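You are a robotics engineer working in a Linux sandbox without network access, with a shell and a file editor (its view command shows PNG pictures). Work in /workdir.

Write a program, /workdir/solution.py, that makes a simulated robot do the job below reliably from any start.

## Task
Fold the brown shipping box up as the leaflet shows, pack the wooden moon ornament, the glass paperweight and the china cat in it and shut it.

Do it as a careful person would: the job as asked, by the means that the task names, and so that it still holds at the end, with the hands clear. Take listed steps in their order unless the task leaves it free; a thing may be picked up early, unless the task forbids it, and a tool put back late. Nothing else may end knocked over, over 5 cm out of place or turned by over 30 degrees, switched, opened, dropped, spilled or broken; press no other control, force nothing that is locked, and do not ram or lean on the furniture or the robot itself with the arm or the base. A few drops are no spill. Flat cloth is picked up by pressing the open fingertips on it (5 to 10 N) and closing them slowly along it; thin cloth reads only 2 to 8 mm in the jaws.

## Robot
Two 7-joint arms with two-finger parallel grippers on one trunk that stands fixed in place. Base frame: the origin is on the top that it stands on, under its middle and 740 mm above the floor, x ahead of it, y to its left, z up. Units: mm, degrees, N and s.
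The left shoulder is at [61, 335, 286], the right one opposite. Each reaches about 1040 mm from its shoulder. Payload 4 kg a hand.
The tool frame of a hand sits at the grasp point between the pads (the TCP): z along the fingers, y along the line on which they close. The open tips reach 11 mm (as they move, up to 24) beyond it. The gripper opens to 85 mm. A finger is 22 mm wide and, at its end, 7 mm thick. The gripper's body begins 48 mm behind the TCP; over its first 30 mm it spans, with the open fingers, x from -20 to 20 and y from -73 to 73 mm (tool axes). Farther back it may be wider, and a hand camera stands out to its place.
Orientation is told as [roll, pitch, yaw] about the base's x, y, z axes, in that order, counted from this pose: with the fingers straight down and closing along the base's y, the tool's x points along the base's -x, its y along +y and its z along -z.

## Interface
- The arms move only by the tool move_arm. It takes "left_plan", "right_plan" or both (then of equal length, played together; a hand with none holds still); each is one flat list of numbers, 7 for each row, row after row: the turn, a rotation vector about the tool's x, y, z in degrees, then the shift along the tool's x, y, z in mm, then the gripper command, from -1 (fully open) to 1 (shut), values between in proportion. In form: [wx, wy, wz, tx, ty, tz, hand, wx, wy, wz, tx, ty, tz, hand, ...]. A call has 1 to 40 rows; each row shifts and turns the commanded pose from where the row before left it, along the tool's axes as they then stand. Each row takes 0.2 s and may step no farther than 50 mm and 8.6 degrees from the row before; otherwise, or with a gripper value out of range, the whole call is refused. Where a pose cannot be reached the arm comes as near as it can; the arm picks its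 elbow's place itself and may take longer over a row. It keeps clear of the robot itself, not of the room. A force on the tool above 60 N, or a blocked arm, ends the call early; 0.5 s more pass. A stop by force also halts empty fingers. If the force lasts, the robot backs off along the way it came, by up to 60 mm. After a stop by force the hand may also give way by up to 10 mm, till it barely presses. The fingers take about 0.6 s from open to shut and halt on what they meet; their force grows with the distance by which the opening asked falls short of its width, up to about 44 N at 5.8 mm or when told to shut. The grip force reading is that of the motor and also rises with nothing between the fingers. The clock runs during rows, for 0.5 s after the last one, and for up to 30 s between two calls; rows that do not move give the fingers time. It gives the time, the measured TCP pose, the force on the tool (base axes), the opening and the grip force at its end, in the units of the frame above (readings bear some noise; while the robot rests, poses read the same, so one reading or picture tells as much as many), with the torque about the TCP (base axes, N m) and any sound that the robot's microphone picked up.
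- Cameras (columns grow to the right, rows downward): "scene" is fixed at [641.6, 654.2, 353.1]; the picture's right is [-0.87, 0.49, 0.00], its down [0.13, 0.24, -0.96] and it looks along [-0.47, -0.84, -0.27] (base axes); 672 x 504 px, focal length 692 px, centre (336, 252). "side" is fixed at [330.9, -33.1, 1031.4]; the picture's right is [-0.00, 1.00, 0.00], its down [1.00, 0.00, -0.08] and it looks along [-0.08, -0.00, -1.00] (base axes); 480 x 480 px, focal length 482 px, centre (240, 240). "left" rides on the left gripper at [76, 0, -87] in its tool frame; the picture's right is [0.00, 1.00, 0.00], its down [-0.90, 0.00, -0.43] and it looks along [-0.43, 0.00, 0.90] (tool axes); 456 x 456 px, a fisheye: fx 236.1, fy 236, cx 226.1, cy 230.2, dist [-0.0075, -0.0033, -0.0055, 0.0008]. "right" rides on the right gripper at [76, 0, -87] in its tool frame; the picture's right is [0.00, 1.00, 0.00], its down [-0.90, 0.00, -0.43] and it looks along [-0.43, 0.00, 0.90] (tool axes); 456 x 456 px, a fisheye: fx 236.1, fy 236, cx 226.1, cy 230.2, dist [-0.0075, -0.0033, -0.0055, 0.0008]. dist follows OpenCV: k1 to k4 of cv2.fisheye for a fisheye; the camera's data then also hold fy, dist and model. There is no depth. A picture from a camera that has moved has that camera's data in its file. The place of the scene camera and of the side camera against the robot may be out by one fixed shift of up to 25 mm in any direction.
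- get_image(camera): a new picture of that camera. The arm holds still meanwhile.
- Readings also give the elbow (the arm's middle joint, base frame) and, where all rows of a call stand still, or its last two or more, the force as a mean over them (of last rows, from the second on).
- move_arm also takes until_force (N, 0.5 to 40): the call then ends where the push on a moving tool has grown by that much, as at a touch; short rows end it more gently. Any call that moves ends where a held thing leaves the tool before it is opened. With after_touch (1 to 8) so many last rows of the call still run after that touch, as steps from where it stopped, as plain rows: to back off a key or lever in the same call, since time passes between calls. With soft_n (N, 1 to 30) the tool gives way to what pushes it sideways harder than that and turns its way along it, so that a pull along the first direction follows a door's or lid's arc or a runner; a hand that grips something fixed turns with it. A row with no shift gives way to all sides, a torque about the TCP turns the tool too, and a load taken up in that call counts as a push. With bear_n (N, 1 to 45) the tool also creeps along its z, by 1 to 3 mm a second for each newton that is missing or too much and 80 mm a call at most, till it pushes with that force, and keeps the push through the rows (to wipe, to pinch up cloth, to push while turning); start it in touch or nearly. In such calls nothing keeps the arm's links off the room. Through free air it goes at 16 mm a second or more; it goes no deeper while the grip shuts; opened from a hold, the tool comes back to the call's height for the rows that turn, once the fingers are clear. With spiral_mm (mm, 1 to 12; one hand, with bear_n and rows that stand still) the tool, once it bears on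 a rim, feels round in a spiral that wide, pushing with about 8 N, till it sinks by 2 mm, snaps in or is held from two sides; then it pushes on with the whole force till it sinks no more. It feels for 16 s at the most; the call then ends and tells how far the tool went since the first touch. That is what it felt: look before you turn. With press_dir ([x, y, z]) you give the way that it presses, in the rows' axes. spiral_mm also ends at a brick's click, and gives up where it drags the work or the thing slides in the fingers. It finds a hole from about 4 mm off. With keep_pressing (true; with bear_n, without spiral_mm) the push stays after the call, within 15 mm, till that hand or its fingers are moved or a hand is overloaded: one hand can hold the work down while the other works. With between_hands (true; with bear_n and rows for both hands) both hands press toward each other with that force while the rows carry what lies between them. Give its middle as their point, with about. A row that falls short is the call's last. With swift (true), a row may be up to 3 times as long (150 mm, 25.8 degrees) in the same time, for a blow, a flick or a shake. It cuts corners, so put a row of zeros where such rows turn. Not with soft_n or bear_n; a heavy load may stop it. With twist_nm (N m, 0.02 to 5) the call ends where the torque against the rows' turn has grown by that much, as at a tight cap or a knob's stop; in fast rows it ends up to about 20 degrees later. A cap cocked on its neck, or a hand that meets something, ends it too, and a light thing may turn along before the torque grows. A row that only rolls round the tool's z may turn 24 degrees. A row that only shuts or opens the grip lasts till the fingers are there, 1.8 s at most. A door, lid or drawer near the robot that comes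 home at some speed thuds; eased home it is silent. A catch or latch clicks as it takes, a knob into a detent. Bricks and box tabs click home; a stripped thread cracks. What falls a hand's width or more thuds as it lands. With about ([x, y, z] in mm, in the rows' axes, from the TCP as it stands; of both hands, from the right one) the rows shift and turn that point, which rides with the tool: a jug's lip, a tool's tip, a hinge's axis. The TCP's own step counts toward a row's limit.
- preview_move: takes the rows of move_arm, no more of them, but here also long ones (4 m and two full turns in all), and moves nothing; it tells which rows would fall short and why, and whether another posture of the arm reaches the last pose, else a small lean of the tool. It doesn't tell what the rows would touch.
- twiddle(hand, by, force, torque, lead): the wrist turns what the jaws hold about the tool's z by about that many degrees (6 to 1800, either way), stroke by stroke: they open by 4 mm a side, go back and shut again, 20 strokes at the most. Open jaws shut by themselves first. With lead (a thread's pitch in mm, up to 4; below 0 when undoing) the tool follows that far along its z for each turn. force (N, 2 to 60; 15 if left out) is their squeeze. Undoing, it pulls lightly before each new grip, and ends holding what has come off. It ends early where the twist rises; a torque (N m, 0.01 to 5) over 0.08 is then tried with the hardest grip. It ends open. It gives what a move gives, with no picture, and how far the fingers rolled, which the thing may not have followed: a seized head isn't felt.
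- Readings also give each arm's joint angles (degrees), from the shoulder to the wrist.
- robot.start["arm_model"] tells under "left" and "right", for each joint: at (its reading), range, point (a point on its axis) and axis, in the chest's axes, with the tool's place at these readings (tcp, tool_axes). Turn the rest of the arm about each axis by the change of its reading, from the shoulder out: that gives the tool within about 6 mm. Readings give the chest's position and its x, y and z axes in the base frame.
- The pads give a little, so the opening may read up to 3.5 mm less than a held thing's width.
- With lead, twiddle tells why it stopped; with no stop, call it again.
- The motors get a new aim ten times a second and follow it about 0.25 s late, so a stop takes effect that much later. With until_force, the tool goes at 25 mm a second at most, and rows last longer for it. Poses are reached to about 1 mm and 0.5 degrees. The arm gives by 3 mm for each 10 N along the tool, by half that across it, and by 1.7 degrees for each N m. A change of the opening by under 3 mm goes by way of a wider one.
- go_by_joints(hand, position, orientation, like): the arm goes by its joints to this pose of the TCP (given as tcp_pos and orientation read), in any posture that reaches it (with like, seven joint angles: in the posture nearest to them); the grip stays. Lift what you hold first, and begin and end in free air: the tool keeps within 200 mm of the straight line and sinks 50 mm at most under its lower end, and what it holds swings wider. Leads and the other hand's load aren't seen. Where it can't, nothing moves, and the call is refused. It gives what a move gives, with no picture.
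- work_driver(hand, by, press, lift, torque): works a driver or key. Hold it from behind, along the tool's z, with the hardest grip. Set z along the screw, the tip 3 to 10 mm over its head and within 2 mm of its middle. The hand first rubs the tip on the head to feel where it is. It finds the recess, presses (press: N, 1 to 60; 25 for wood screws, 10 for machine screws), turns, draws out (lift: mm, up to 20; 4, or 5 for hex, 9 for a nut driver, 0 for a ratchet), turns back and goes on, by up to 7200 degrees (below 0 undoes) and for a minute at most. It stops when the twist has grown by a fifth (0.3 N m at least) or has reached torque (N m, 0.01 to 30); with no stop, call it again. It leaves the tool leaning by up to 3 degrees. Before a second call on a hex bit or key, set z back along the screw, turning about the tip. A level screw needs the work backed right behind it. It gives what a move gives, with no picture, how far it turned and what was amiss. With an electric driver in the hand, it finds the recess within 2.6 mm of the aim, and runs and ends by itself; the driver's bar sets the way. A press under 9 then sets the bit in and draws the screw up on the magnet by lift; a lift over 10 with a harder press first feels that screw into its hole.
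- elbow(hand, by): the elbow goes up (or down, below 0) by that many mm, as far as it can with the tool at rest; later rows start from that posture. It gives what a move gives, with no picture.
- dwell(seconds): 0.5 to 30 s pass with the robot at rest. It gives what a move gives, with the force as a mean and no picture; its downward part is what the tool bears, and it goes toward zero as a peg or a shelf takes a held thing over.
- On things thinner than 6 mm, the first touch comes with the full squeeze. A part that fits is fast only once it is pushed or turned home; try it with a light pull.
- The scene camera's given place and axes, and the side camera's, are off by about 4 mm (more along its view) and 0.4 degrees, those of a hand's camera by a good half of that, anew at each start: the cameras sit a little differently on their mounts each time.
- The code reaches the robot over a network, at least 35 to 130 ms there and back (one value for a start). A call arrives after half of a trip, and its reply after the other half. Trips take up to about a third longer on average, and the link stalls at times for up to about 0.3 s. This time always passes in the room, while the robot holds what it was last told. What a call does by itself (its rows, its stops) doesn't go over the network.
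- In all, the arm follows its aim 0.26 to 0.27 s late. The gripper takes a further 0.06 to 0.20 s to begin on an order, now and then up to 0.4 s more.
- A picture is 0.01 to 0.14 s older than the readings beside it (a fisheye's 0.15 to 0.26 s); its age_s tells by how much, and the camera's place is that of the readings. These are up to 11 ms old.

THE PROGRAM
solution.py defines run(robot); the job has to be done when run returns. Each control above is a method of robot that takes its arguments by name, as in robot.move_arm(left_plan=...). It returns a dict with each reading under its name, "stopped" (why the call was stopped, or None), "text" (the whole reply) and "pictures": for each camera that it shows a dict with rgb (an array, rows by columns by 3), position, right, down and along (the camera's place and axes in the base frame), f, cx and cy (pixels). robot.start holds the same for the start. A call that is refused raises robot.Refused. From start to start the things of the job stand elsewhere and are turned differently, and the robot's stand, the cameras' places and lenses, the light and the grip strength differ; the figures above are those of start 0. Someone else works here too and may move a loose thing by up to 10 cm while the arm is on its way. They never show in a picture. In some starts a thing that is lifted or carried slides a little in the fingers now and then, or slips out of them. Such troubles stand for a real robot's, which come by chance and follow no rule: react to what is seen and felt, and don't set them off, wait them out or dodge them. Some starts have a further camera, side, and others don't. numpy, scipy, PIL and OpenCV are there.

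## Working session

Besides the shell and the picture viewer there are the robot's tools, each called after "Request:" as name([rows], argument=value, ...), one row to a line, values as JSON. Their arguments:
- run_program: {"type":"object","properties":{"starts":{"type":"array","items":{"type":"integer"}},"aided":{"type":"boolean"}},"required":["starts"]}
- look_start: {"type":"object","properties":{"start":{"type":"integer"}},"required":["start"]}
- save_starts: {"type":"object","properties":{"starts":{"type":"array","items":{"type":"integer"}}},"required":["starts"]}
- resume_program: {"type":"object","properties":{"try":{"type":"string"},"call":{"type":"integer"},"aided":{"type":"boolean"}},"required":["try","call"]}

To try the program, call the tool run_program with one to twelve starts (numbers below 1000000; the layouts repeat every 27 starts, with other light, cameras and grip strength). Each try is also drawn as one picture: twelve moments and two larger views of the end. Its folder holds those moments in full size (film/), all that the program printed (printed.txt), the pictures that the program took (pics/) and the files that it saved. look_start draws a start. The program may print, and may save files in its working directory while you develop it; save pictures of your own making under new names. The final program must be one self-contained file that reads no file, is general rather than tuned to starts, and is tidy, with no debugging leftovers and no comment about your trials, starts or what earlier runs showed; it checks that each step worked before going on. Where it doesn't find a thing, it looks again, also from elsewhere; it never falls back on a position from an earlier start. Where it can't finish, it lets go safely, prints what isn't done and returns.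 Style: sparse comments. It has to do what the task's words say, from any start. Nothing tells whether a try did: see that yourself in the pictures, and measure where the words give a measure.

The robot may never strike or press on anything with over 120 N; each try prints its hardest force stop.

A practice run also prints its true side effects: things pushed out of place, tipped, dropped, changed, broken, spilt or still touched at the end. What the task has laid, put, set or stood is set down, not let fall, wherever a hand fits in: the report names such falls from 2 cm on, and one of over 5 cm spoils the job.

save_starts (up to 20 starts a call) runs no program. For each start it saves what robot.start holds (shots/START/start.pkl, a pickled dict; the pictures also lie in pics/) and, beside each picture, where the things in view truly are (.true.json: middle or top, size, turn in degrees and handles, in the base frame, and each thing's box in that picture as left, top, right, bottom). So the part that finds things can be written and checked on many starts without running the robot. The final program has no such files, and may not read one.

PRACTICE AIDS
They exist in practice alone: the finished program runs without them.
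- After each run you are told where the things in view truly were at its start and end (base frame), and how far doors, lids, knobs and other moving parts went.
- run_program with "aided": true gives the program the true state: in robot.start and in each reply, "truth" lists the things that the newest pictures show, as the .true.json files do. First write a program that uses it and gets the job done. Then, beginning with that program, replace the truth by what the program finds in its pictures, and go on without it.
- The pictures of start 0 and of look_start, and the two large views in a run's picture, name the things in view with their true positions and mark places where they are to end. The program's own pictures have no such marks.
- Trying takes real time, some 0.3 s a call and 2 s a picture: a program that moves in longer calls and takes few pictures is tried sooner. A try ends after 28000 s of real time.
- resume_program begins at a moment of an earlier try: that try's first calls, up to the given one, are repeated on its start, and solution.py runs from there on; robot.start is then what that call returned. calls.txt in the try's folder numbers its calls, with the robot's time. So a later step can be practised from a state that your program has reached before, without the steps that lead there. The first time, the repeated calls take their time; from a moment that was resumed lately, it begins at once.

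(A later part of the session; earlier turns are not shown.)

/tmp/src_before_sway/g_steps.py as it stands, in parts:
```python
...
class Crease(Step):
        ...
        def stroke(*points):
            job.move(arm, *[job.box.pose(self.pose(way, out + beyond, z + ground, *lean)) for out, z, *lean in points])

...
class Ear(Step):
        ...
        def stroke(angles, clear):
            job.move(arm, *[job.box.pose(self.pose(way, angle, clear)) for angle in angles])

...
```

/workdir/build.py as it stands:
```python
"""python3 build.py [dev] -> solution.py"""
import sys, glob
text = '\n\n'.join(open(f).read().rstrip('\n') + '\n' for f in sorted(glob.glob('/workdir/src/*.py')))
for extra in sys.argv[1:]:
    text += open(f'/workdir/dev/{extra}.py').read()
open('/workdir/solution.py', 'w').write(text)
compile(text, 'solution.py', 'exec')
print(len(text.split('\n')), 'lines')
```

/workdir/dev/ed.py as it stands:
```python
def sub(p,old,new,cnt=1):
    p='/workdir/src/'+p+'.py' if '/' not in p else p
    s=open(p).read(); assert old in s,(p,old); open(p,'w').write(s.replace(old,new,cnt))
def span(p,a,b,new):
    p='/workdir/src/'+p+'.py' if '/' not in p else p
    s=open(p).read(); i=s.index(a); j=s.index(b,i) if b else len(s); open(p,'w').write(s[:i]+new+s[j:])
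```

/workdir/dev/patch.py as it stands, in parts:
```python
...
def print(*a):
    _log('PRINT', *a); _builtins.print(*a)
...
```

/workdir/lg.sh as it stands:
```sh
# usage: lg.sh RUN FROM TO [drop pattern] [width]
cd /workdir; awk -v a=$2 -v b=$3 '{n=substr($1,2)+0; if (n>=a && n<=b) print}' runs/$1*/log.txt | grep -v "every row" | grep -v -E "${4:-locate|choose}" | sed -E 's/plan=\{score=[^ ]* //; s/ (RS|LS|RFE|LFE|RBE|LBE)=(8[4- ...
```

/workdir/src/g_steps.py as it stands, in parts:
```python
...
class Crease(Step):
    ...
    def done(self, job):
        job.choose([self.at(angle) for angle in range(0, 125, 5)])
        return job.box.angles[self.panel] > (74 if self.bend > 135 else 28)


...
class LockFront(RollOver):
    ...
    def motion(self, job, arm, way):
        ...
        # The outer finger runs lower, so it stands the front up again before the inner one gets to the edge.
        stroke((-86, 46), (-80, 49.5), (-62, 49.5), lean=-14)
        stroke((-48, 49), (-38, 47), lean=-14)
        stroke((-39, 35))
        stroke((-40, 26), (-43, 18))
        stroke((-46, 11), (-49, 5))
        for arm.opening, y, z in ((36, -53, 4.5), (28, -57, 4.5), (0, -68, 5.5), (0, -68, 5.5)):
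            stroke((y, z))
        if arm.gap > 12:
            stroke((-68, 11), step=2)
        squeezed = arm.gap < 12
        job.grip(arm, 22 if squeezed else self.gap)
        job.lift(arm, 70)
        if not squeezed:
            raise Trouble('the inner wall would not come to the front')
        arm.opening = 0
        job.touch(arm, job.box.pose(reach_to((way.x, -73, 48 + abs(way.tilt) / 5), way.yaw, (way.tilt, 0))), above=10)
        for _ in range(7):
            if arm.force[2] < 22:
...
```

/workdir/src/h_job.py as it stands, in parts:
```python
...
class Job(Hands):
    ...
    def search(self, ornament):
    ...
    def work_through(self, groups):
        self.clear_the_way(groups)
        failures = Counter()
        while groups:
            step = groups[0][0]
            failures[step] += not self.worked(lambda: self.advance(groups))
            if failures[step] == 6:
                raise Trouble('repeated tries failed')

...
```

```bash
cd /workdir; for f in $(grep -l "While locking" runs/07[0-7]*/log.txt); do echo $f; grep -A0 -E "plan step=locking|While locking|(FAILED|DONE) locking|DONE rolling" $f | sed -E 's/plan=\{score=[^ ]* //; s/(FAILED|DONE) ([a-z]*) the front( over)? \[[^]]*\]/\1 \2/; s/plan step=locking the front//' | cut -c1-170; done; cat /tmp/mk1.txt
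```

```text
runs/070_start55/log.txt
#253 450s DONE rolling TRUE [285 -8 -169.0 RS=73 LS=89 RFE=90 LFE=86 RBE=83 LBE=88 FW=28 WT=39]
--
#253 450s  margin=20.0 side=1 work={x=0 yaw=180 tilt=-12} help={spot=(0,58) yaw=90 lean=(0,20)}} 
--
#269 480s PRINT While locking the front: the inner wall jammed.
--
#274 484s FAILED locking TRUE [286 -11 -169.0 RS=91 LS=90 RFE=90 LFE=86 RBE=83 LBE=88 FW=28 WT=64 IW=1]
--
#274 484s  margin=20.0 side=1 work={x=-15 yaw=180 tilt=-12} help={spot=(0,58) yaw=90 lean=(0,20)}} 
--
#309 536s DONE locking TRUE [285 -10 -169.0 RS=91 LS=90 RFE=90 LFE=90 RBE=83 LBE=88 FW=89 WT=94 IW=85]
runs/073_start58/log.txt
#330 598s DONE rolling TRUE [214 -54 -170.0 RS=87 LS=86 RFE=87 LFE=88 RBE=92 LBE=86 FW=14 WT=72 IW=1]
--
#330 598s  margin=20.0 side=1 work={x=0 yaw=180 tilt=-24} help={spot=(0,58) yaw=180 lean=(-14,14)}} 
--
#363 653s PRINT While locking the front: the hand felt nothing where it should have.
--
#368 657s FAILED locking TRUE [214 -54 -171.0 RS=85 LS=84 RFE=87 LFE=88 RBE=92 LBE=86 FW=11 WT=93 IW=7]
--
#368 657s  margin=20.0 side=1 work={x=15 yaw=180 tilt=-24} help={spot=(0,58) yaw=180 lean=(-14,14)}} 
--
#395 702s PRINT While locking the front: the hand felt nothing where it should have.
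--
#400 707s FAILED locking TRUE [214 -54 -170.0 RS=84 LS=83 RFE=87 LFE=88 RBE=92 LBE=86 FW=10 WT=93 IW=10]
--
#400 707s  margin=20.0 side=1 work={x=-15 yaw=180 tilt=-24} help={spot=(0,58) yaw=180 lean=(-14,14)}} 
--
#425 748s PRINT While locking the front: the hand felt nothing where it should have.
--
#430 753s FAILED locking TRUE [215 -54 -170.0 RS=84 LS=82 RFE=87 LFE=88 RBE=92 LBE=86 FW=11 WT=93 IW=11]
--
#430 753s  margin=20.0 side=1 work={x=0 yaw=180 tilt=-24} help={spot=(0,58) yaw=180 lean=(-14,14)}} 
--
#455 795s PRINT While locking the front: the hand felt nothing where it should have.
--
#460 800s FAILED locking TRUE [215 -54 -170.0 RS=83 LS=82 RFE=87 LFE=88 RBE=92 LBE=86 FW=10 WT=93 IW=12]
--
#460 800s  margin=20.0 side=1 work={x=-15 yaw=180 tilt=-24} help={spot=(0,58) yaw=180 lean=(-14,14)}} 
--
#486 842s PRINT While locking the front: the hand felt nothing where it should have.
--
#491 847s FAILED locking TRUE [215 -55 -170.0 RS=83 LS=82 RFE=87 LFE=88 RBE=92 LBE=86 FW=10 WT=93 IW=12]
--
#491 847s  margin=20.0 side=1 work={x=15 yaw=180 tilt=-24} help={spot=(0,58) yaw=180 lean=(-14,14)}} 
--
#516 888s PRINT While locking the front: the hand felt nothing where it should have.
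--
#521 893s FAILED locking TRUE [216 -55 -170.0 RS=83 LS=81 RFE=87 LFE=88 RBE=92 LBE=86 FW=10 WT=93 IW=12]
runs/073_start60/log.txt
#329 584s DONE rolling TRUE [259 260 170.0 RS=86 LS=86 RFE=87 LFE=90 RBE=90 LBE=88 FW=24 WT=76 IW=1]
--
#329 584s  margin=20.0 side=1 work={x=0 yaw=180 tilt=-12} help={spot=(0,58) yaw=180 lean=(14,14)}} 
--
#349 618s PRINT While locking the front: the inner wall jammed.
--
#354 623s FAILED locking TRUE [260 261 169.0 RS=90 LS=91 RFE=87 LFE=90 RBE=90 LBE=88 FW=33 WT=76 IW=1]
--
#354 623s  margin=20.0 side=1 work={x=15 yaw=180 tilt=-12} help={spot=(0,58) yaw=180 lean=(14,14)}} 
--
#389 676s DONE locking TRUE [261 265 169.0 RS=90 LS=91 RFE=90 LFE=90 RBE=90 LBE=88 FW=89 WT=95 IW=84]
runs/073_start73/log.txt
#474 734s DONE rolling TRUE [340 157 97.0 RS=88 LS=90 RFE=90 LFE=86 RBE=90 LBE=90 FW=15 WT=75 IW=1]
--
#474 734s  margin=20.0 side=1 work={x=0 yaw=180 tilt=12} help={spot=(0,58) yaw=90 lean=(0,20)}} 
--
#483 749s  margin=20.0 side=1 work={x=15 yaw=180 tilt=12} help={spot=(0,58) yaw=0 lean=(-20,0)}} 
--
#510 794s PRINT While locking the front: the hand felt nothing where it should have.
--
#515 799s FAILED locking TRUE [339 161 98.0 RS=82 LS=82 RFE=90 LFE=86 RBE=90 LBE=90 FW=13 WT=92 IW=7]
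--
#515 799s  margin=20.0 side=1 work={x=0 yaw=0 tilt=12} help={spot=(0,58) yaw=0 lean=(-20,0)}} 
--
#544 849s PRINT While locking the front: the hand felt nothing where it should have.
--
#549 853s FAILED locking TRUE [341 162 98.0 RS=82 LS=82 RFE=90 LFE=86 RBE=90 LBE=90 FW=10 WT=93 IW=9]
--
#549 853s  margin=20.0 side=1 work={x=15 yaw=0 tilt=12} help={spot=(0,58) yaw=0 lean=(-20,0)}} 
--
#575 895s PRINT While locking the front: the hand felt nothing where it should have.
--
#580 899s FAILED locking TRUE [342 164 98.0 RS=81 LS=82 RFE=90 LFE=86 RBE=90 LBE=90 FW=10 WT=93 IW=9]
--
#580 899s  margin=16.9 side=1 work={x=-15 yaw=0 tilt=12} help={spot=(0,58) yaw=0 lean=(0,20)}} 
--
#606 943s PRINT While locking the front: the hand felt nothing where it should have.
--
#611 947s FAILED locking TRUE [343 166 98.0 RS=81 LS=82 RFE=90 LFE=86 RBE=90 LBE=90 FW=10 WT=94 IW=10]
--
#611 947s  margin=19.4 side=1 work={x=15 yaw=0 tilt=12} help={spot=(0,58) yaw=0 lean=(0,20)}} 
--
#637 989s PRINT While locking the front: the hand felt nothing where it should have.
--
#642 994s FAILED locking TRUE [344 168 97.0 RS=81 LS=82 RFE=90 LFE=86 RBE=90 LBE=89 FW=10 WT=94 IW=10]
runs/073_start77/log.txt
#527 883s DONE rolling TRUE [180 -185 51.0 RS=86 LS=86 RFE=96 LFE=98 RBE=87 LBE=86 FW=15 WT=74 IW=1]
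--
#527 883s  margin=20.0 side=-1 work={x=0 yaw=0 tilt=12} help={spot=(0,100) yaw=180 lean=(0,0)}} 
--
#556 931s PRINT While locking the front: the hand felt nothing where it should have.
--
#561 935s FAILED locking TRUE [180 -185 52.0 RS=84 LS=85 RFE=96 LFE=98 RBE=87 LBE=86 FW=12 WT=92 IW=8]
--
#561 935s  margin=20.0 side=-1 work={x=15 yaw=0 tilt=12} help={spot=(0,100) yaw=180 lean=(0,0)}} 
--
#586 977s PRINT While locking the front: the hand felt nothing where it should have.
--
#591 981s FAILED locking TRUE [182 -188 51.0 RS=84 LS=85 RFE=96 LFE=98 RBE=87 LBE=86 FW=11 WT=93 IW=8]
--
#591 981s  margin=20.0 side=-1 work={x=0 yaw=0 tilt=12} help={spot=(0,100) yaw=180 lean=(0,0)}} 
--
#616 1021s PRINT While locking the front: the hand felt nothing where it should have.
--
#621 1026s FAILED locking TRUE [183 -190 51.0 RS=84 LS=84 RFE=96 LFE=98 RBE=87 LBE=86 FW=10 WT=94 IW=8]
--
#621 1026s  margin=20.0 side=-1 work={x=15 yaw=0 tilt=12} help={spot=(0,100) yaw=180 lean=(0,0)}} 
--
#646 1068s PRINT While locking the front: the hand felt nothing where it should have.
--
#651 1072s FAILED locking TRUE [183 -192 51.0 RS=83 LS=84 RFE=96 LFE=98 RBE=87 LBE=86 FW=10 WT=94 IW=8]
--
#651 1072s  margin=20.0 side=1 work={x=0 yaw=180 tilt=24} help={spot=(0,58) yaw=0 lean=(14,14)}} 
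--
#687 1130s PRINT While locking the front: the hand felt nothing where it should have.
--
#692 1134s FAILED locking TRUE [183 -192 51.0 RS=83 LS=84 RFE=96 LFE=98 RBE=87 LBE=86 FW=10 WT=94 IW=9]
--
#692 1134s  margin=20.0 side=1 work={x=15 yaw=180 tilt=24} help={spot=(0,58) yaw=0 lean=(14,14)}} 
--
#717 1176s PRINT While locking the front: the hand felt nothing where it should have.
--
#722 1181s FAILED locking TRUE [183 -192 51.0 RS=83 LS=84 RFE=96 LFE=98 RBE=87 LBE=86 FW=10 WT=94 IW=9]
runs/075_start63/log.txt
#318 555s DONE rolling TRUE [225 24 168.0 RS=88 LS=89 RFE=89 LFE=89 RBE=86 LBE=86 FW=52]
--
#318 555s  margin=20.0 side=1 work={x=0 yaw=180 tilt=-12} help={spot=(0,58) yaw=180 lean=(-14,14)}} 
--
#342 594s PRINT While locking the front: the inner wall jammed.
--
#347 599s FAILED locking TRUE [225 23 168.0 RS=88 LS=89 RFE=89 LFE=89 RBE=86 LBE=86 FW=40 WT=17 IW=1]
--
#442 770s DONE rolling TRUE [199 -93 165.0 RS=89 LS=91 RFE=89 LFE=90 RBE=86 LBE=86 FW=54 WT=48 IW=37 BW=3 LID=-1]
--
#442 770s  margin=15.0 side=1 work={x=15 yaw=180 tilt=0} help={spot=(0,58) yaw=180 lean=(-20,0)}} 
--
#482 828s FAILED locking TRUE [200 -93 165.0 RS=89 LS=91 RFE=93 LFE=94 RBE=86 LBE=86 FW=54 WT=48 IW=63 BW=3 LID=-1]
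--
#482 828s  margin=12.6 side=1 work={x=0 yaw=180 tilt=0} help={spot=(0,58) yaw=180 lean=(-20,0)}} 
--
#518 886s FAILED locking TRUE [200 -93 165.0 RS=89 LS=91 RFE=93 LFE=94 RBE=86 LBE=86 FW=52 WT=48 IW=65 BW=3 LID=-2]
--
#518 886s  margin=20.0 side=1 work={x=-15 yaw=180 tilt=-24} help={spot=(0,58) yaw=0 lean=(14,-14)}} 
--
#561 954s DONE locking TRUE [199 -92 165.0 RS=89 LS=91 RFE=90 LFE=90 RBE=86 LBE=86 FW=89 WT=89 IW=90 BW=3 LID=-2]
runs/075_start64/log.txt
#436 752s DONE rolling TRUE [66 -146 60.0 RS=88 LS=84 RFE=97 LFE=95 RBE=87 LBE=84 FW=53 WT=34 IW=1]
--
#436 752s  margin=20.0 side=1 work={x=0 yaw=0 tilt=12} help={spot=(0,100) yaw=180 lean=(-14,14)}} 
--
#463 805s PRINT While locking the front: the inner wall would not come to the front.
--
#468 809s FAILED locking TRUE [66 -146 60.0 RS=88 LS=88 RFE=93 LFE=93 RBE=87 LBE=84 FW=53 WT=54 IW=2]
--
#468 809s  margin=20.0 side=1 work={x=15 yaw=0 tilt=12} help={spot=(0,100) yaw=180 lean=(-14,14)}} 
--
#494 859s PRINT While locking the front: the inner wall would not come to the front.
--
#499 864s FAILED locking TRUE [66 -147 60.0 RS=88 LS=88 RFE=89 LFE=89 RBE=87 LBE=84 FW=53 WT=57 IW=34]
--
#499 864s  margin=20.0 side=1 work={x=-15 yaw=0 tilt=12} help={spot=(0,100) yaw=180 lean=(-14,14)}} 
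--
#534 921s DONE locking TRUE [68 -148 60.0 RS=90 LS=90 RFE=90 LFE=90 RBE=87 LBE=84 FW=89 WT=84 IW=95]
runs/075_start77/log.txt
#476 824s DONE rolling TRUE [201 -205 51.0 RS=89 LS=90 RFE=87 LFE=90 RBE=87 LBE=85 FW=51 WT=48 IW=37]
--
#476 824s  margin=20.0 side=-1 work={x=0 yaw=0 tilt=12} help={spot=(0,58) yaw=180 lean=(0,20)}} 
--
#500 867s PRINT While locking the front: stopped in row 2 (left hand): the force on the tool passed its limit at 60 N (the readings are from after the stop); the commande
--
#505 871s FAILED locking TRUE [201 -210 52.0 tilt=7 RS=89 LS=90 RFE=90 LFE=90 RBE=87 LBE=85 FW=89 WT=71 IW=103 BW=-9 LID=-2]
--
#505 871s  margin=20.0 side=-1 work={x=15 yaw=0 tilt=12} help={spot=(0,100) yaw=180 lean=(0,0)}} 
--
#518 898s  margin=20.0 side=-1 work={x=15 yaw=0 tilt=12} help={spot=(0,58) yaw=90 lean=(0,20)}} 
--
#557 957s DONE locking TRUE [235 -233 52.0 RS=89 LS=90 RFE=90 LFE=90 RBE=87 LBE=85 FW=89 WT=84 IW=95]
runs/076_start82/log.txt
#291 510s DONE rolling TRUE [261 -350 0.0 RS=90 LS=90 RFE=87 LFE=88 RBE=89 LBE=89 FW=51 WT=48 IW=37]
--
#291 510s  margin=20.0 side=-1 work={x=0 yaw=0 tilt=12} help={spot=(0,58) yaw=180 lean=(0,20)}} 
--
#312 549s PRINT While locking the front: stopped in row 3 (left hand): the force on the tool passed its limit at 60 N (the readings are from after the stop); the commande
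--
#317 553s FAILED locking TRUE [264 -376 0.0 RS=90 LS=89 RFE=87 LFE=88 RBE=88 LBE=89 FW=52 WT=48 IW=39 BW=3]
--
#317 553s  margin=20.0 side=-1 work={x=-15 yaw=0 tilt=12} help={spot=(0,58) yaw=180 lean=(0,20)}} 
--
#353 611s FAILED locking TRUE [266 -379 0.0 RS=90 LS=90 RFE=87 LFE=88 RBE=88 LBE=88 FW=52 WT=52 IW=61 BW=2 LID=-1]
--
#353 611s  margin=20.0 side=-1 work={x=15 yaw=0 tilt=12} help={spot=(0,58) yaw=180 lean=(0,20)}} 
--
#389 669s DONE locking TRUE [268 -382 0.0 RS=90 LS=90 RFE=90 LFE=90 RBE=88 LBE=88 FW=89 WT=93 IW=86 BW=3 LID=-2]
runs/077_start87/log.txt
#338 584s DONE rolling TRUE [263 283 170.0 RS=73 LS=90 RFE=85 LFE=87 RBE=86 LBE=86 FW=51 WT=49 IW=24]
--
#338 584s  margin=20.0 side=1 work={x=0 yaw=180 tilt=-12} help={spot=(0,58) yaw=0 lean=(14,14)}} 
--
#366 631s PRINT While locking the front: the inner wall would not come to the front.
--
#371 636s FAILED locking TRUE [263 285 171.0 RS=73 LS=91 RFE=85 LFE=88 RBE=86 LBE=86 FW=51 WT=57 IW=34]
--
#371 636s  margin=20.0 side=1 work={x=15 yaw=180 tilt=-12} help={spot=(0,58) yaw=0 lean=(14,14)}} 
--
#397 691s PRINT While locking the front: the inner wall would not come to the front.
--
#402 695s FAILED locking TRUE [264 288 171.0 RS=73 LS=90 RFE=85 LFE=88 RBE=86 LBE=86 FW=52 WT=56 IW=33]
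--
#402 695s  margin=20.0 side=1 work={x=0 yaw=180 tilt=-12} help={spot=(0,58) yaw=0 lean=(14,14)}} 
--
#426 748s PRINT While locking the front: the inner wall would not come to the front.
--
#431 752s FAILED locking TRUE [265 291 171.0 RS=73 LS=90 RFE=85 LFE=87 RBE=86 LBE=86 FW=52 WT=56 IW=33]
--
#431 752s  margin=20.0 side=1 work={x=15 yaw=180 tilt=-12} help={spot=(0,58) yaw=0 lean=(14,14)}} 
--
#456 801s PRINT While locking the front: the inner wall would not come to the front.
--
#461 806s FAILED locking TRUE [266 294 171.0 RS=73 LS=90 RFE=84 LFE=87 RBE=86 LBE=86 FW=52 WT=57 IW=36]
--
#461 806s  margin=14.9 side=1 work={x=-15 yaw=180 tilt=-12} help={spot=(0,58) yaw=0 lean=(14,14)}} 
--
#496 860s DONE locking TRUE [266 298 171.0 RS=89 LS=90 RFE=90 LFE=90 RBE=86 LBE=86 FW=89 WT=90 IW=89]
runs/077_start95/log.txt
#281 506s DONE rolling TRUE [308 -255 10.0 RS=90 LS=88 RFE=87 LFE=87 RBE=91 LBE=88 FW=51 WT=48 IW=31]
--
#281 506s  margin=20.0 side=-1 work={x=0 yaw=0 tilt=12} help={spot=(0,58) yaw=180 lean=(-14,14)}} 
--
#309 553s PRINT While locking the front: the inner wall would not come to the front.
--
#314 557s FAILED locking TRUE [310 -259 10.0 RS=90 LS=88 RFE=87 LFE=87 RBE=91 LBE=88 FW=52 WT=52 IW=62]
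--
#314 557s  margin=20.0 side=-1 work={x=15 yaw=0 tilt=12} help={spot=(0,58) yaw=180 lean=(-14,14)}} 
--
#348 610s DONE locking TRUE [311 -264 10.0 RS=89 LS=89 RFE=90 LFE=90 RBE=91 LBE=88 FW=89 WT=88 IW=91]
== 93 12
The box is folded, packed and shut.
right side up 0 40 (((40,-140,179),0)) > (40,-140,179) m20
right side up 0 40 (((230,130,150),0)) > (230,130,150) m20
right front ear in 0 40 (((260,80,110),0)) > (260,80,110) m20
right wing 0 40 (((440,120,100),0)) > (440,120,100) m20
lid 0 40 (((360,120,70),0)) > (360,120,70) m20
margins [20, 19, 20, 20, 20, 20, 20, 20, 20, 20, 20, 20, 20, 18, 16, 19, 19, 20, 16, 20]
worst [33, 9, 19, 24, 22, 21, 21, 23, 22, 22, 27, 21, 25, 23, 18, -1, 0, 0, 28, 16, 25] rows 2115 cpu 113
== 64 10
The box is folded, packed and shut.
right side up 0 13 (((20,-140,0),0)) > (40,-80,80) m18 > (40,-80,50) m20 > (40,-80,40) m11 > (20,-140,0) m14
left back ear in 0 40 (((220,220,100),0)) > (40,-60,10) m20 > (40,20,80) m18 > (160,180,130) m9
rolling the front over 0 9 (((205,240,140),0)) > (205,240,140) m20
flap 0 40 (((340,280,120),0)) > (340,280,120) m20
tucking the wings in 0 40 (((250,240,195),0)) > (250,240,195) m20
margins [17, 20, 20, 19, 6, 20, 7, 19, 20, 14, 9, 16, 20, 20, 11, 20, 19, 20, 20, 20]
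worst [7, 14, 20, 19, 6, 24, 7, 20, 20, 14, 9, 16, 31, 25, -14, 0, -1, 7, 22, 13] rows 2484 cpu 120
== 59 5
The box is folded, packed and shut.
right side up 0 40 (((240,160,181),0)) > (240,160,181) m20
right front ear in 0 40 (((235,30,170),0)) > (235,30,170) m20
margins [20, 20, 20, 20, 20, 20, 16, 11, 20, 20, 12, 11, 19, 20, 20, 20, 20, 20, 10, 20]
worst [27, 27, 2, 20, 20, 18, 30, 16, 9, 19, 23, 12, 11, 19, 20, 0, -1, 0, 22, 10, 12] rows 2001 cpu 86
== 73 19
The box is folded, packed and shut.
right side up 0 40 (((40,120,167),0)) > (40,120,167) m20
right side up 0 40 (((235,110,140),0)) > (235,110,140) m19
right front ear in 0 40 (((220,120,100),0)) > (220,120,100) m20
rolling the front over 0 6 (((325,180,130),0)) > (325,180,130) m20
raising the back 0 40 (((420,220,110),0)) > (420,220,110) m20
tucking the wings in 0 40 (((320,180,55),0)) > (320,180,55) m20
margins [20, 20, 20, 20, 10, 20, 20, 18, 18, 20, 20, 14, 20, 19, 19, 19, 20, 20, 19, 20]
worst [23, 9, 20, 20, 22, 10, 21, 22, 18, 18, 21, 21, 14, 26, 19, 0, 0, 0, 22, 19, 23] rows 2374 cpu 116
== 83 2
The box is folded, packed and shut.
left side up 0 40 (((180,160,10),0)) > (180,160,370) m20
left front ear in 0 40 (((180,0,350),0)) > (180,0,350) m20
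left front ear in 0 40 (((180,-10,5),0)) > (180,-10,365) m20
raising the front 0 40 (((175,90,360),0)) > (175,90,360) m20
right wing 0 40 (((160,-40,350),0)) > (160,-40,350) m20
right wing 0 40 (((160,40,200),0)) > (120,-140,270) m20 > (160,40,200) m20
lid 0 40 (((200,40,180),0)) > (200,40,180) m20
tucking the wings in 0 40 (((185,-160,135),0)) > (185,-160,135) m20
margins [9, 19, 20, 20, 20, 14, 13, 18, 12, 20, 19, 20, 20, 20, 20, 20, 19, 20, 12, 20]
worst [6, 19, 24, 20, 20, 16, 12, 18, 12, 23, 19, 22, 25, 20, -1, 0, -1, 20, 12, 19] rows 2535 cpu 86
== 75 21
The box is folded, packed and shut.
left back ear in 18 58 (((260,-10,10),18)) > (260,-10,370) m20
margins [20, 14, 20, 20, 5, 19, 19, 20, 20, 20, 20, 20, 20, 20, 20, 20, 1, 20, 20, 20]
worst [25, 14, 22, 25, 5, 19, 17, 22, 22, 24, 15, 26, 10, 22, -1, 0, 0, 20, 21, 27] rows 1799 cpu 66
```

```bash
cd /workdir; f() { bash lg.sh $1 $2 $3 "choose|options|plan" 200 | sed -E 's/TRUE \[/T[/; s/locate box=(\[[-0-9. ]*)[^]]*\]/locate \1]/; s/stopped in row//; s/; the commanded.*//' ; echo; }; f 077_start95 286 348; f 076_start82 291 353
```

```text
#289 521s locate [308 -254 370.1 ] share=0.83 T[308 -255 10.0 FW=51 WT=48 IW=31]
#295 527s locate [308 -255 370.1 ] share=0.79 T[309 -256 10.0 FW=51 WT=48 IW=31]
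#296 531s roll at=(-86,34) force=(0,-2,-1) gap=42.9 T[309 -257 10.0 FW=90 WT=48 IW=31]
#298 535s roll at=(-62,50) force=(-0,-2,1) gap=42.9 T[309 -257 10.0 FW=88 WT=55 IW=31]
#299 537s roll at=(-38,47) force=(0,-2,1) gap=42.4 T[309 -257 10.0 FW=89 WT=58 IW=36]
#300 539s roll at=(-39,35) force=(-1,-2,1) gap=42.4 T[310 -257 10.0 FW=88 WT=70 IW=41]
#301 540s roll at=(-43,18) force=(0,0,2) gap=42.4 T[310 -258 10.0 FW=87 WT=84 IW=48]
#302 542s roll at=(-49,5) force=(-0,2,1) gap=43.0 T[310 -258 10.0 FW=88 WT=92 IW=56]
#303 543s roll at=(-53,4) force=(0,3,0) gap=37.1 T[310 -259 10.0 FW=88 WT=93 IW=58]
#304 544s roll at=(-57,4) force=(0,4,-1) gap=28.7 T[310 -261 10.0 FW=88 WT=93 IW=61]
#305 546s roll at=(-68,6) force=(-1,-3,1) gap=20.7 T[310 -261 10.0 FW=89 WT=82 IW=83]
#306 547s roll at=(-68,6) force=(-1,-5,0) gap=19.4 T[310 -261 10.0 FW=89 WT=80 IW=86 BW=1]
#307 549s roll at=(-68,11) force=(-1,-9,-1) gap=14.1 T[310 -261 10.0 tilt=2 FW=89 WT=71 IW=103 BW=2]
#309 553s PRINT While locking the front: the inner wall would not come to the front.
#314 557s locate [309 -258 369.8 ] share=0.89 T[310 -259 10.0 FW=52 WT=52 IW=62]
#314 557s locate [310 -261 370.0 ] share=0.80 T[310 -259 10.0 FW=52 WT=52 IW=62]
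#314 557s FAILED locking the front [310 -261 370.0 FW=55 WT=73 IW=37] T[310 -259 10.0 FW=52 WT=52 IW=62]
#314 557s locate [310 -261 370.0 ] share=0.81 T[310 -259 10.0 FW=52 WT=52 IW=62]
#318 569s locate [309 -261 369.7 ] share=0.77 T[310 -259 10.0 FW=52 WT=52 IW=62]
#324 574s locate [310 -260 369.8 ] share=0.79 T[310 -261 10.0 FW=52 WT=52 IW=62]
#325 579s roll at=(-86,34) force=(1,-2,-0) gap=42.3 T[311 -262 10.0 FW=89 WT=52 IW=62]
#327 583s roll at=(-62,50) force=(-0,-0,0) gap=42.4 T[311 -262 10.0 FW=54 WT=53 IW=62]
#328 584s roll at=(-38,47) force=(-0,-3,1) gap=42.7 T[311 -262 10.0 FW=88 WT=53 IW=62]
#329 586s roll at=(-39,35) force=(-1,-2,-0) gap=42.7 T[311 -262 10.0 FW=86 WT=53 IW=62]
#330 588s roll at=(-43,18) force=(1,2,0) gap=42.7 T[311 -262 10.0 FW=85 WT=59 IW=74]
#331 589s roll at=(-49,5) force=(-0,1,0) gap=42.7 T[311 -263 10.0 FW=86 WT=64 IW=82]
#332 590s roll at=(-53,4) force=(-1,4,-2) gap=37.2 T[311 -264 10.0 FW=87 WT=64 IW=86]
#333 592s roll at=(-57,4) force=(-1,4,-1) gap=29.3 T[312 -266 10.0 FW=87 WT=63 IW=89]
#334 593s roll at=(-68,6) force=(-1,-8,1) gap=9.6 T[312 -265 10.0 FW=90 WT=71 IW=109]
#335 594s roll at=(-68,6) force=(0,-9,-0) gap=9.3 T[312 -265 10.0 FW=90 WT=71 IW=109]
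#340 602s move_arm heard: click, click
#343 605s rim z=48.0 force=(-4,3,25) clicks=2 T[312 -266 10.0 FW=89 WT=88 IW=91]
#348 610s locate [310 -264 369.8 ] share=0.80 T[311 -264 10.0 FW=89 WT=88 IW=91]
#348 610s locate [310 -264 369.8 ] share=0.79 T[311 -264 10.0 FW=89 WT=88 IW=91]
#348 610s DONE locking the front [310 -264 369.8 FW=89 WT=89 IW=90] T[311 -264 10.0 FW=89 WT=88 IW=91]

#291 510s locate [262 -349 0.1 ] share=0.98 T[261 -350 0.0 FW=51 WT=48 IW=37]
#291 510s locate [262 -349 0.1 ] share=0.98 T[261 -350 0.0 FW=51 WT=48 IW=37]
#291 510s DONE rolling the front over [262 -349 0.1 FW=50 WT=55 IW=30] T[261 -350 0.0 FW=51 WT=48 IW=37]
#298 525s locate [261 -350 0.0 ] share=0.88 T[261 -350 0.0 FW=51 WT=48 IW=37]
#304 531s locate [262 -352 0.1 ] share=0.88 T[262 -353 0.0 FW=50 WT=48 IW=37]
#305 536s roll at=(-86,34) force=(-0,-3,-2) gap=41.6 T[263 -353 0.0 FW=90 WT=48 IW=37]
#307 540s roll at=(-62,50) force=(0,-1,1) gap=41.6 T[263 -354 0.0 FW=84 WT=57 IW=38]
#308 542s roll at=(-38,47) force=(1,-2,1) gap=42.2 T[263 -354 0.0 FW=89 WT=55 IW=41]
#309 544s roll at=(-39,35) force=(-0,-1,1) gap=42.2 T[263 -354 0.0 FW=89 WT=68 IW=46]
#310 545s roll at=(-43,18) force=(-0,-0,2) gap=42.5 T[263 -354 0.0 FW=85 WT=79 IW=54]
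#311 547s roll at=(-49,5) force=(1,3,1) gap=41.9 T[263 -355 0.0 FW=86 WT=77 IW=68]
#312 549s STOP  3 (left hand): the force on the tool passed its limit at 60 N (the readings are from after the stop)
#312 549s PRINT While locking the front:  3 (left hand): the force on the tool passed its limit at 60 N (the readings are from after the stop)
#313 550s STOP  5 (right hand): the held thing left the tool
#317 553s locate [264 -376 0.3 ] share=0.79 T[264 -376 0.0 FW=52 WT=48 IW=39 BW=3]
#317 553s locate [264 -377 0.2 ] share=0.76 T[264 -376 0.0 FW=52 WT=48 IW=39 BW=3]
#317 553s FAILED locking the front [264 -377 0.2 FW=52 WT=57 IW=45] T[264 -376 0.0 FW=52 WT=48 IW=39 BW=3]
#317 553s locate [264 -377 0.2 ] share=0.76 T[264 -376 0.0 FW=52 WT=48 IW=39 BW=3]
#322 567s locate [265 -377 0.0 ] share=0.66 T[264 -376 0.0 FW=52 WT=48 IW=39 BW=3]
#328 573s locate [267 -378 0.1 ] share=0.68 T[265 -379 0.0 FW=51 WT=48 IW=39 BW=3 LID=-1]
#329 578s roll at=(-86,34) force=(-0,-2,-1) gap=41.4 T[266 -381 0.0 FW=90 WT=48 IW=39 BW=3 LID=-1]
#331 582s roll at=(-62,50) force=(-0,-1,2) gap=42.4 T[266 -381 0.0 FW=88 WT=54 IW=39 BW=3 LID=-1]
#332 584s roll at=(-38,47) force=(-0,-3,1) gap=41.9 T[266 -381 0.0 FW=90 WT=55 IW=43 BW=3 LID=-1]
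#333 585s roll at=(-39,35) force=(-1,-1,1) gap=41.9 T[266 -381 0.0 FW=88 WT=66 IW=49 BW=3 LID=-1]
#334 587s roll at=(-43,18) force=(0,2,1) gap=41.9 T[266 -382 0.0 FW=84 WT=75 IW=59 BW=3 LID=-1]
#335 588s roll at=(-49,5) force=(-0,2,1) gap=41.9 T[266 -382 0.0 FW=86 WT=73 IW=72 BW=3 LID=-1]
#336 590s roll at=(-53,4) force=(0,4,0) gap=36.5 T[266 -383 0.0 FW=86 WT=73 IW=75 BW=3 LID=-1]
#337 591s roll at=(-57,4) force=(1,3,1) gap=29.2 T[266 -384 0.0 FW=87 WT=77 IW=77 BW=3 LID=-1]
#338 593s roll at=(-68,6) force=(-0,-8,1) gap=8.8 T[266 -383 0.0 FW=90 WT=70 IW=110 BW=3 LID=-1]
#339 594s roll at=(-68,6) force=(-1,-12,2) gap=8.8 T[266 -383 0.0 FW=90 WT=70 IW=110 BW=3 LID=-1]
#348 606s rim z=47.5 force=(-2,4,28) clicks=0 T[266 -383 0.0 FW=89 WT=96 IW=63 BW=3 LID=-1]
#353 611s locate [267 -392 -0.2 ] share=0.71 T[266 -379 0.0 FW=52 WT=52 IW=61 BW=2 LID=-1]
#353 611s locate [267 -382 -0.0 ] share=0.76 T[266 -379 0.0 FW=52 WT=52 IW=61 BW=2 LID=-1]
#353 611s FAILED locking the front [267 -382 -0.0 RS=95 FW=58 WT=74 IW=35] T[266 -379 0.0 FW=52 WT=52 IW=61 BW=2 LID=-1]
#353 611s locate [267 -382 -0.0 ] share=0.75 T[266 -379 0.0 FW=52 WT=52 IW=61 BW=2 LID=-1]
```

```bash
cd /workdir; for f in runs/07[0-7]*/log.txt; do awk -v f=$f '/ plan step=| carry | slide /{p=$0} /STOP.*limit at/{match($0,/\([a-z]* hand\)/); h=substr($0,RSTART,RLENGTH); match($0,/limit at [0-9]* N/); s=substr($0,RSTART+9,RLENGTH-9); sub(/.* (plan|carry|slide) /,"",p); sub(/plan=\{score=[^ ]* margin=[^ ]*/,"",p); print substr(f,6,11),$1,h,s,substr(p,1,150)}' $f; done
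```

```text
070_start74 #37 (left hand) 60 N step=folding the left side up  side=-1 work={along=0 yaw=0 tilt=0} help={spot=(26,45) yaw=0 lean=(20,0)}} 
073_start73 #123 (left hand) 60 N step=folding the left side up  side=-1 work={along=0 yaw=0 tilt=0} help={spot=(26,-0) yaw=0 lean=(20,0)}} 
073_start73 #232 (left hand) 60 N step=folding the right side up  side=-1 work={along=35 yaw=180 tilt=12} help={spot=(-60,-45) yaw=180 lean=(0,0)}} 
075_start64 #769 (right hand) 60 N  side=-1 work={yaw=180 lean=12} help={spot=1}} yaw=270 
075_start77 #500 (left hand) 60 N step=locking the front  side=-1 work={x=0 yaw=0 tilt=12} help={spot=(0,58) yaw=180 lean=(0,20)}} 
076_start79 #121 (right hand) 60 N step=folding the right side up  side=1 work={along=0 yaw=0 tilt=12} help={spot=(-26,0) yaw=180 lean=(-0,-20)}} 
076_start79 #139 (right hand) 60 N step=folding the right side up  side=1 work={along=35 yaw=0 tilt=12} help={spot=(-26,0) yaw=180 lean=(-0,-20)}} 
076_start82 #312 (left hand) 60 N step=locking the front  side=-1 work={x=0 yaw=0 tilt=12} help={spot=(0,58) yaw=180 lean=(0,20)}} 
077_start87 #136 (right hand) 60 N step=folding the right side up  side=1 work={along=0 yaw=0 tilt=-12} help={spot=(-60,0) yaw=270 lean=(0,20)}} 
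```

```bash
cd /workdir/dev; cat tb.py; bash ../lg.sh 077_start87 112 141 "choose|options" 200;  python3 tb.py 077_start87 288 442 151 126 138; bash ../lg.sh 076_start79 108 140 "choose|options" 200
```

```text
"""tb.py RUN x y yaw CALLS.. : tips and forces in the box's frame"""
from tr import *
T=load(sys.argv[1]); B=Frame(*map(float,sys.argv[2:5]))
for k in range(int(sys.argv[5]),int(sys.argv[6])+1):
    if k in T:
        print(k,T[k][0][:5],*[f"| {B.local(tip_of((x.p,x.axes)))} F{B.axes.T@x.force} g{x.gap:.0f}" for x in T[k][1]])
#112 218s locate box=[269 442 149.7 LFE=-33 LBE=-31] share=0.96 TRUE [268 441 150.0 LFE=-32 LBE=-32]
#112 218s plan step=right side up margin=20.0 side=1 work={along=0 yaw=0 tilt=-12} help={spot=(-60,0) yaw=270 lean=(0,20)}} 
#124 236s locate box=[269 441 149.8 LS=94 LFE=-33 LBE=-31] share=0.94 TRUE [268 441 150.0 LFE=-32 LBE=-32]
#130 241s locate box=[270 444 149.9 LS=95 LFE=-33 LBE=-31] share=0.85 TRUE [269 444 150.0 LFE=-32 LBE=-32]
#133 247s edge beyond=-4.8 give=8.2 ground=1.0 force=24.2 
#136 254s STOP stopped in row 6 (right hand): the force on the tool passed its limit at 60 N (the readings are from after the stop); the commanded pose is now the measured one
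#136 254s PRINT While right side up: stopped in row 6 (right hand): the force on the tool passed its limit at 60 N (the readings are from after the stop); the commanded pose is now the measured one.
#141 259s locate box=[287 444 150.6 LFE=-33 LBE=-31] share=0.72 TRUE [288 442 151.0 RS=72 RFE=-7 LFE=-32 RBE=-7 LBE=-32]
#141 259s locate box=[286 444 150.5 RS=76 RFE=-29 LFE=-33 RBE=-30 LBE=-31] share=0.71 TRUE [288 442 151.0 RS=72 RFE=-7 LFE=-32 RBE=-7 LBE=-32]
#141 259s DONE right side up [286 444 150.5 RS=76 RFE=-29 LFE=-33 RBE=-30 LBE=-31] TRUE [288 442 151.0 RS=72 RFE=-7 LFE=-32 RBE=-7 LBE=-32]
#141 259s plan step=right front ear in margin=20.0 side=1 work={yaw=0 lean=(-0,-14)} help={spot=(0,220) yaw=270 lean=(0,0)}} 
126 move_ | [181.   6. 110.] F[-0.  1.  0.] g0 | [-43.  13.  14.] F[ 0.  1. -1.] g0
127 move_ | [181.   6. 110.] F[-0.  0.  0.] g0 | [-44.  12.   7.] F[-1.  1.  1.] g0
128 move_ | [181.   6. 110.] F[-0. -0.  0.] g0 | [-43.   8.   6.] F[-2.  9. 24.] g0
131 move_ | [180.   5.  10.] F[ 0.  1. -1.] g0 | [-43.   4.   6.] F[-3. 13. 39.] g0
132 move_ | [182.   5.   2.] F[-0.  0. -1.] g0 | [-42.   4.   6.] F[-3. 12. 39.] g0
133 move_ | [167.   3.   2.] F[24. -3. 10.] g0 | [-48.   1.   6.] F[-7.  7. 37.] g0
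134 move_ | [154.   4.  31.] F[12. -2.  5.] g0 | [-50.   0.   6.] F[-8.  7. 37.] g0
135 move_ | [120.   4.  46.] F[ 4.  2. 46.] g0 | [-50.  -0.   6.] F[-9.  6. 37.] g0
136 move_ | [88.  6. 28.] F[1. 0. 4.] g0 | [-50.   1.   7.] F[-0.  1.  4.] g0
137 move_ | [ 88.   6. 108.] F[-0.  0. -0.] g0 | [-51.   0.   7.] F[-1. -0.  3.] g0
138 move_ | [ 88.   6. 108.] F[0. 0. 0.] g0 | [-50.   1.  47.] F[ 0. -1. -0.] g0
#111 198s locate box=[181 138 -49.9 LFE=-30 LBE=-28] share=0.98 TRUE [182 139 -50.0 LFE=-30 LBE=-30]
#117 204s locate box=[181 140 -50.0 LFE=-28 LBE=-28] share=0.85 TRUE [182 139 -50.0 LFE=-30 LBE=-30]
#121 211s STOP stopped in row 2 (right hand): the force on the tool passed its limit at 60 N (the readings are from after the stop); the commanded pose is now the measured one
#121 211s PRINT While right side up: stopped in row 2 (right hand): the force on the tool passed its limit at 60 N (the readings are from after the stop); the commanded pose is now the measured one.
#126 215s locate box=[177 150 -50.2 LFE=-29 LBE=-28] share=0.97 TRUE [178 150 -50.0 LFE=-30 RBE=1 LBE=-30]
#126 215s locate box=[177 149 -50.2 RS=5 LFE=-29 LBE=-28] share=0.96 TRUE [178 150 -50.0 LFE=-30 RBE=1 LBE=-30]
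#126 215s FAILED right side up [177 149 -50.2 RS=5 LFE=-29 LBE=-28] TRUE [178 150 -50.0 LFE=-30 RBE=1 LBE=-30]
#126 215s plan step=right side up margin=20.0 side=1 work={along=35 yaw=0 tilt=12} help={spot=(-26,0) yaw=180 lean=(-0,-20)}} 
#130 222s locate box=[178 149 -50.1 RS=6 LFE=-30 LBE=-28] share=0.98 TRUE [178 150 -50.0 LFE=-30 RBE=1 LBE=-30]
#136 228s locate box=[178 152 -50.2 RS=3 LFE=-29 LBE=-28] share=0.88 TRUE [179 152 -50.0 LFE=-30 RBE=1 LBE=-30]
#139 235s STOP stopped in row 5 (right hand): the force on the tool passed its limit at 60 N (the readings are from after the stop); the commanded pose is now the measured one
#139 235s PRINT While right side up: stopped in row 5 (right hand): the force on the tool passed its limit at 60 N (the readings are from after the stop); the commanded pose is now the measured one.
```

```bash
cd /workdir; python3 - <<'EOF'
import re,glob
from collections import defaultdict
R=defaultdict(list)
for f in sorted(glob.glob('runs/07[5-7]*/log.txt')):
    for l in open(f):
        m=re.search(r'(DONE|FAILED) (folding the (right|left) side up|creasing the flap) (\[.*?\]) TRUE (\[.*\])',l)
        if m:
            k={'right':'RS','left':'LS',None:'FL'}[m[3]]
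            g=lambda s:int((re.search(' '+k+r'=(-?\d+)',s) or [0,0])[1])
            R[k[1],m[1]].append((g(m[4]),g(m[5])))
for k,v in R.items(): print(k,sorted(v))
EOF
```

```text
('S', 'DONE') [(76, 72), (88, 87), (88, 87), (88, 88), (88, 92), (89, 87), (89, 87), (89, 88), (89, 88), (89, 89), (89, 90), (90, 87), (90, 89), (90, 89), (90, 89), (90, 90), (90, 90), (90, 90), (90, 91), (91, 88), (91, 88), (91, 89), (91, 89), (91, 89), (91, 89), (91, 90), (91, 90), (91, 90), (91, 90), (91, 90), (91, 91), (91, 91), (92, 87), (92, 88), (92, 89), (92, 89), (92, 89), (92, 89), (92, 89), (92, 90), (92, 90), (92, 91), (92, 91), (92, 91), (92, 91), (92, 91), (93, 87), (93, 87), (93, 88), (93, 88), (93, 89), (93, 89), (93, 90), (93, 90), (93, 90), (93, 90), (93, 90), (93, 91), (93, 91), (93, 92), (93, 92), (94, 90), (94, 91), (96, 91)]
('L', 'DONE') [(91, 101), (99, 101), (100, 102), (100, 102), (101, 101), (101, 102), (102, 101), (102, 101), (102, 101), (102, 101), (102, 101), (102, 101), (102, 102), (102, 102), (102, 102), (102, 102), (102, 102), (103, 100), (103, 102), (103, 102), (103, 102), (103, 102), (103, 102), (103, 102), (103, 102), (103, 102), (104, 100), (104, 101), (104, 102), (104, 102), (105, 102), (105, 102)]
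('L', 'FAILED') [(10, 8), (12, 12), (12, 13), (24, 6)]
('S', 'FAILED') [(5, 0), (6, 0), (10, 13), (24, 13)]
```

```bash
cd /workdir/dev; cat > e.py <<'EOF'
from ed import *
sub('g_steps', "(74 if self.bend > 135 else 28)", "(82 if self.bend > 135 else 28)")
sub('g_steps', '''        if arm.gap > 12:
            stroke((-68, 11), step=2)
''', '''        for z in 11, 15:
            if arm.gap > 12:
                stroke((-68, z), step=2)
''')
sub('h_job', "failures[step] == 6", "failures[step] == 8")
EOF
python3 e.py; cd ..; python3 build.py patch
```

```text
2419 lines
```

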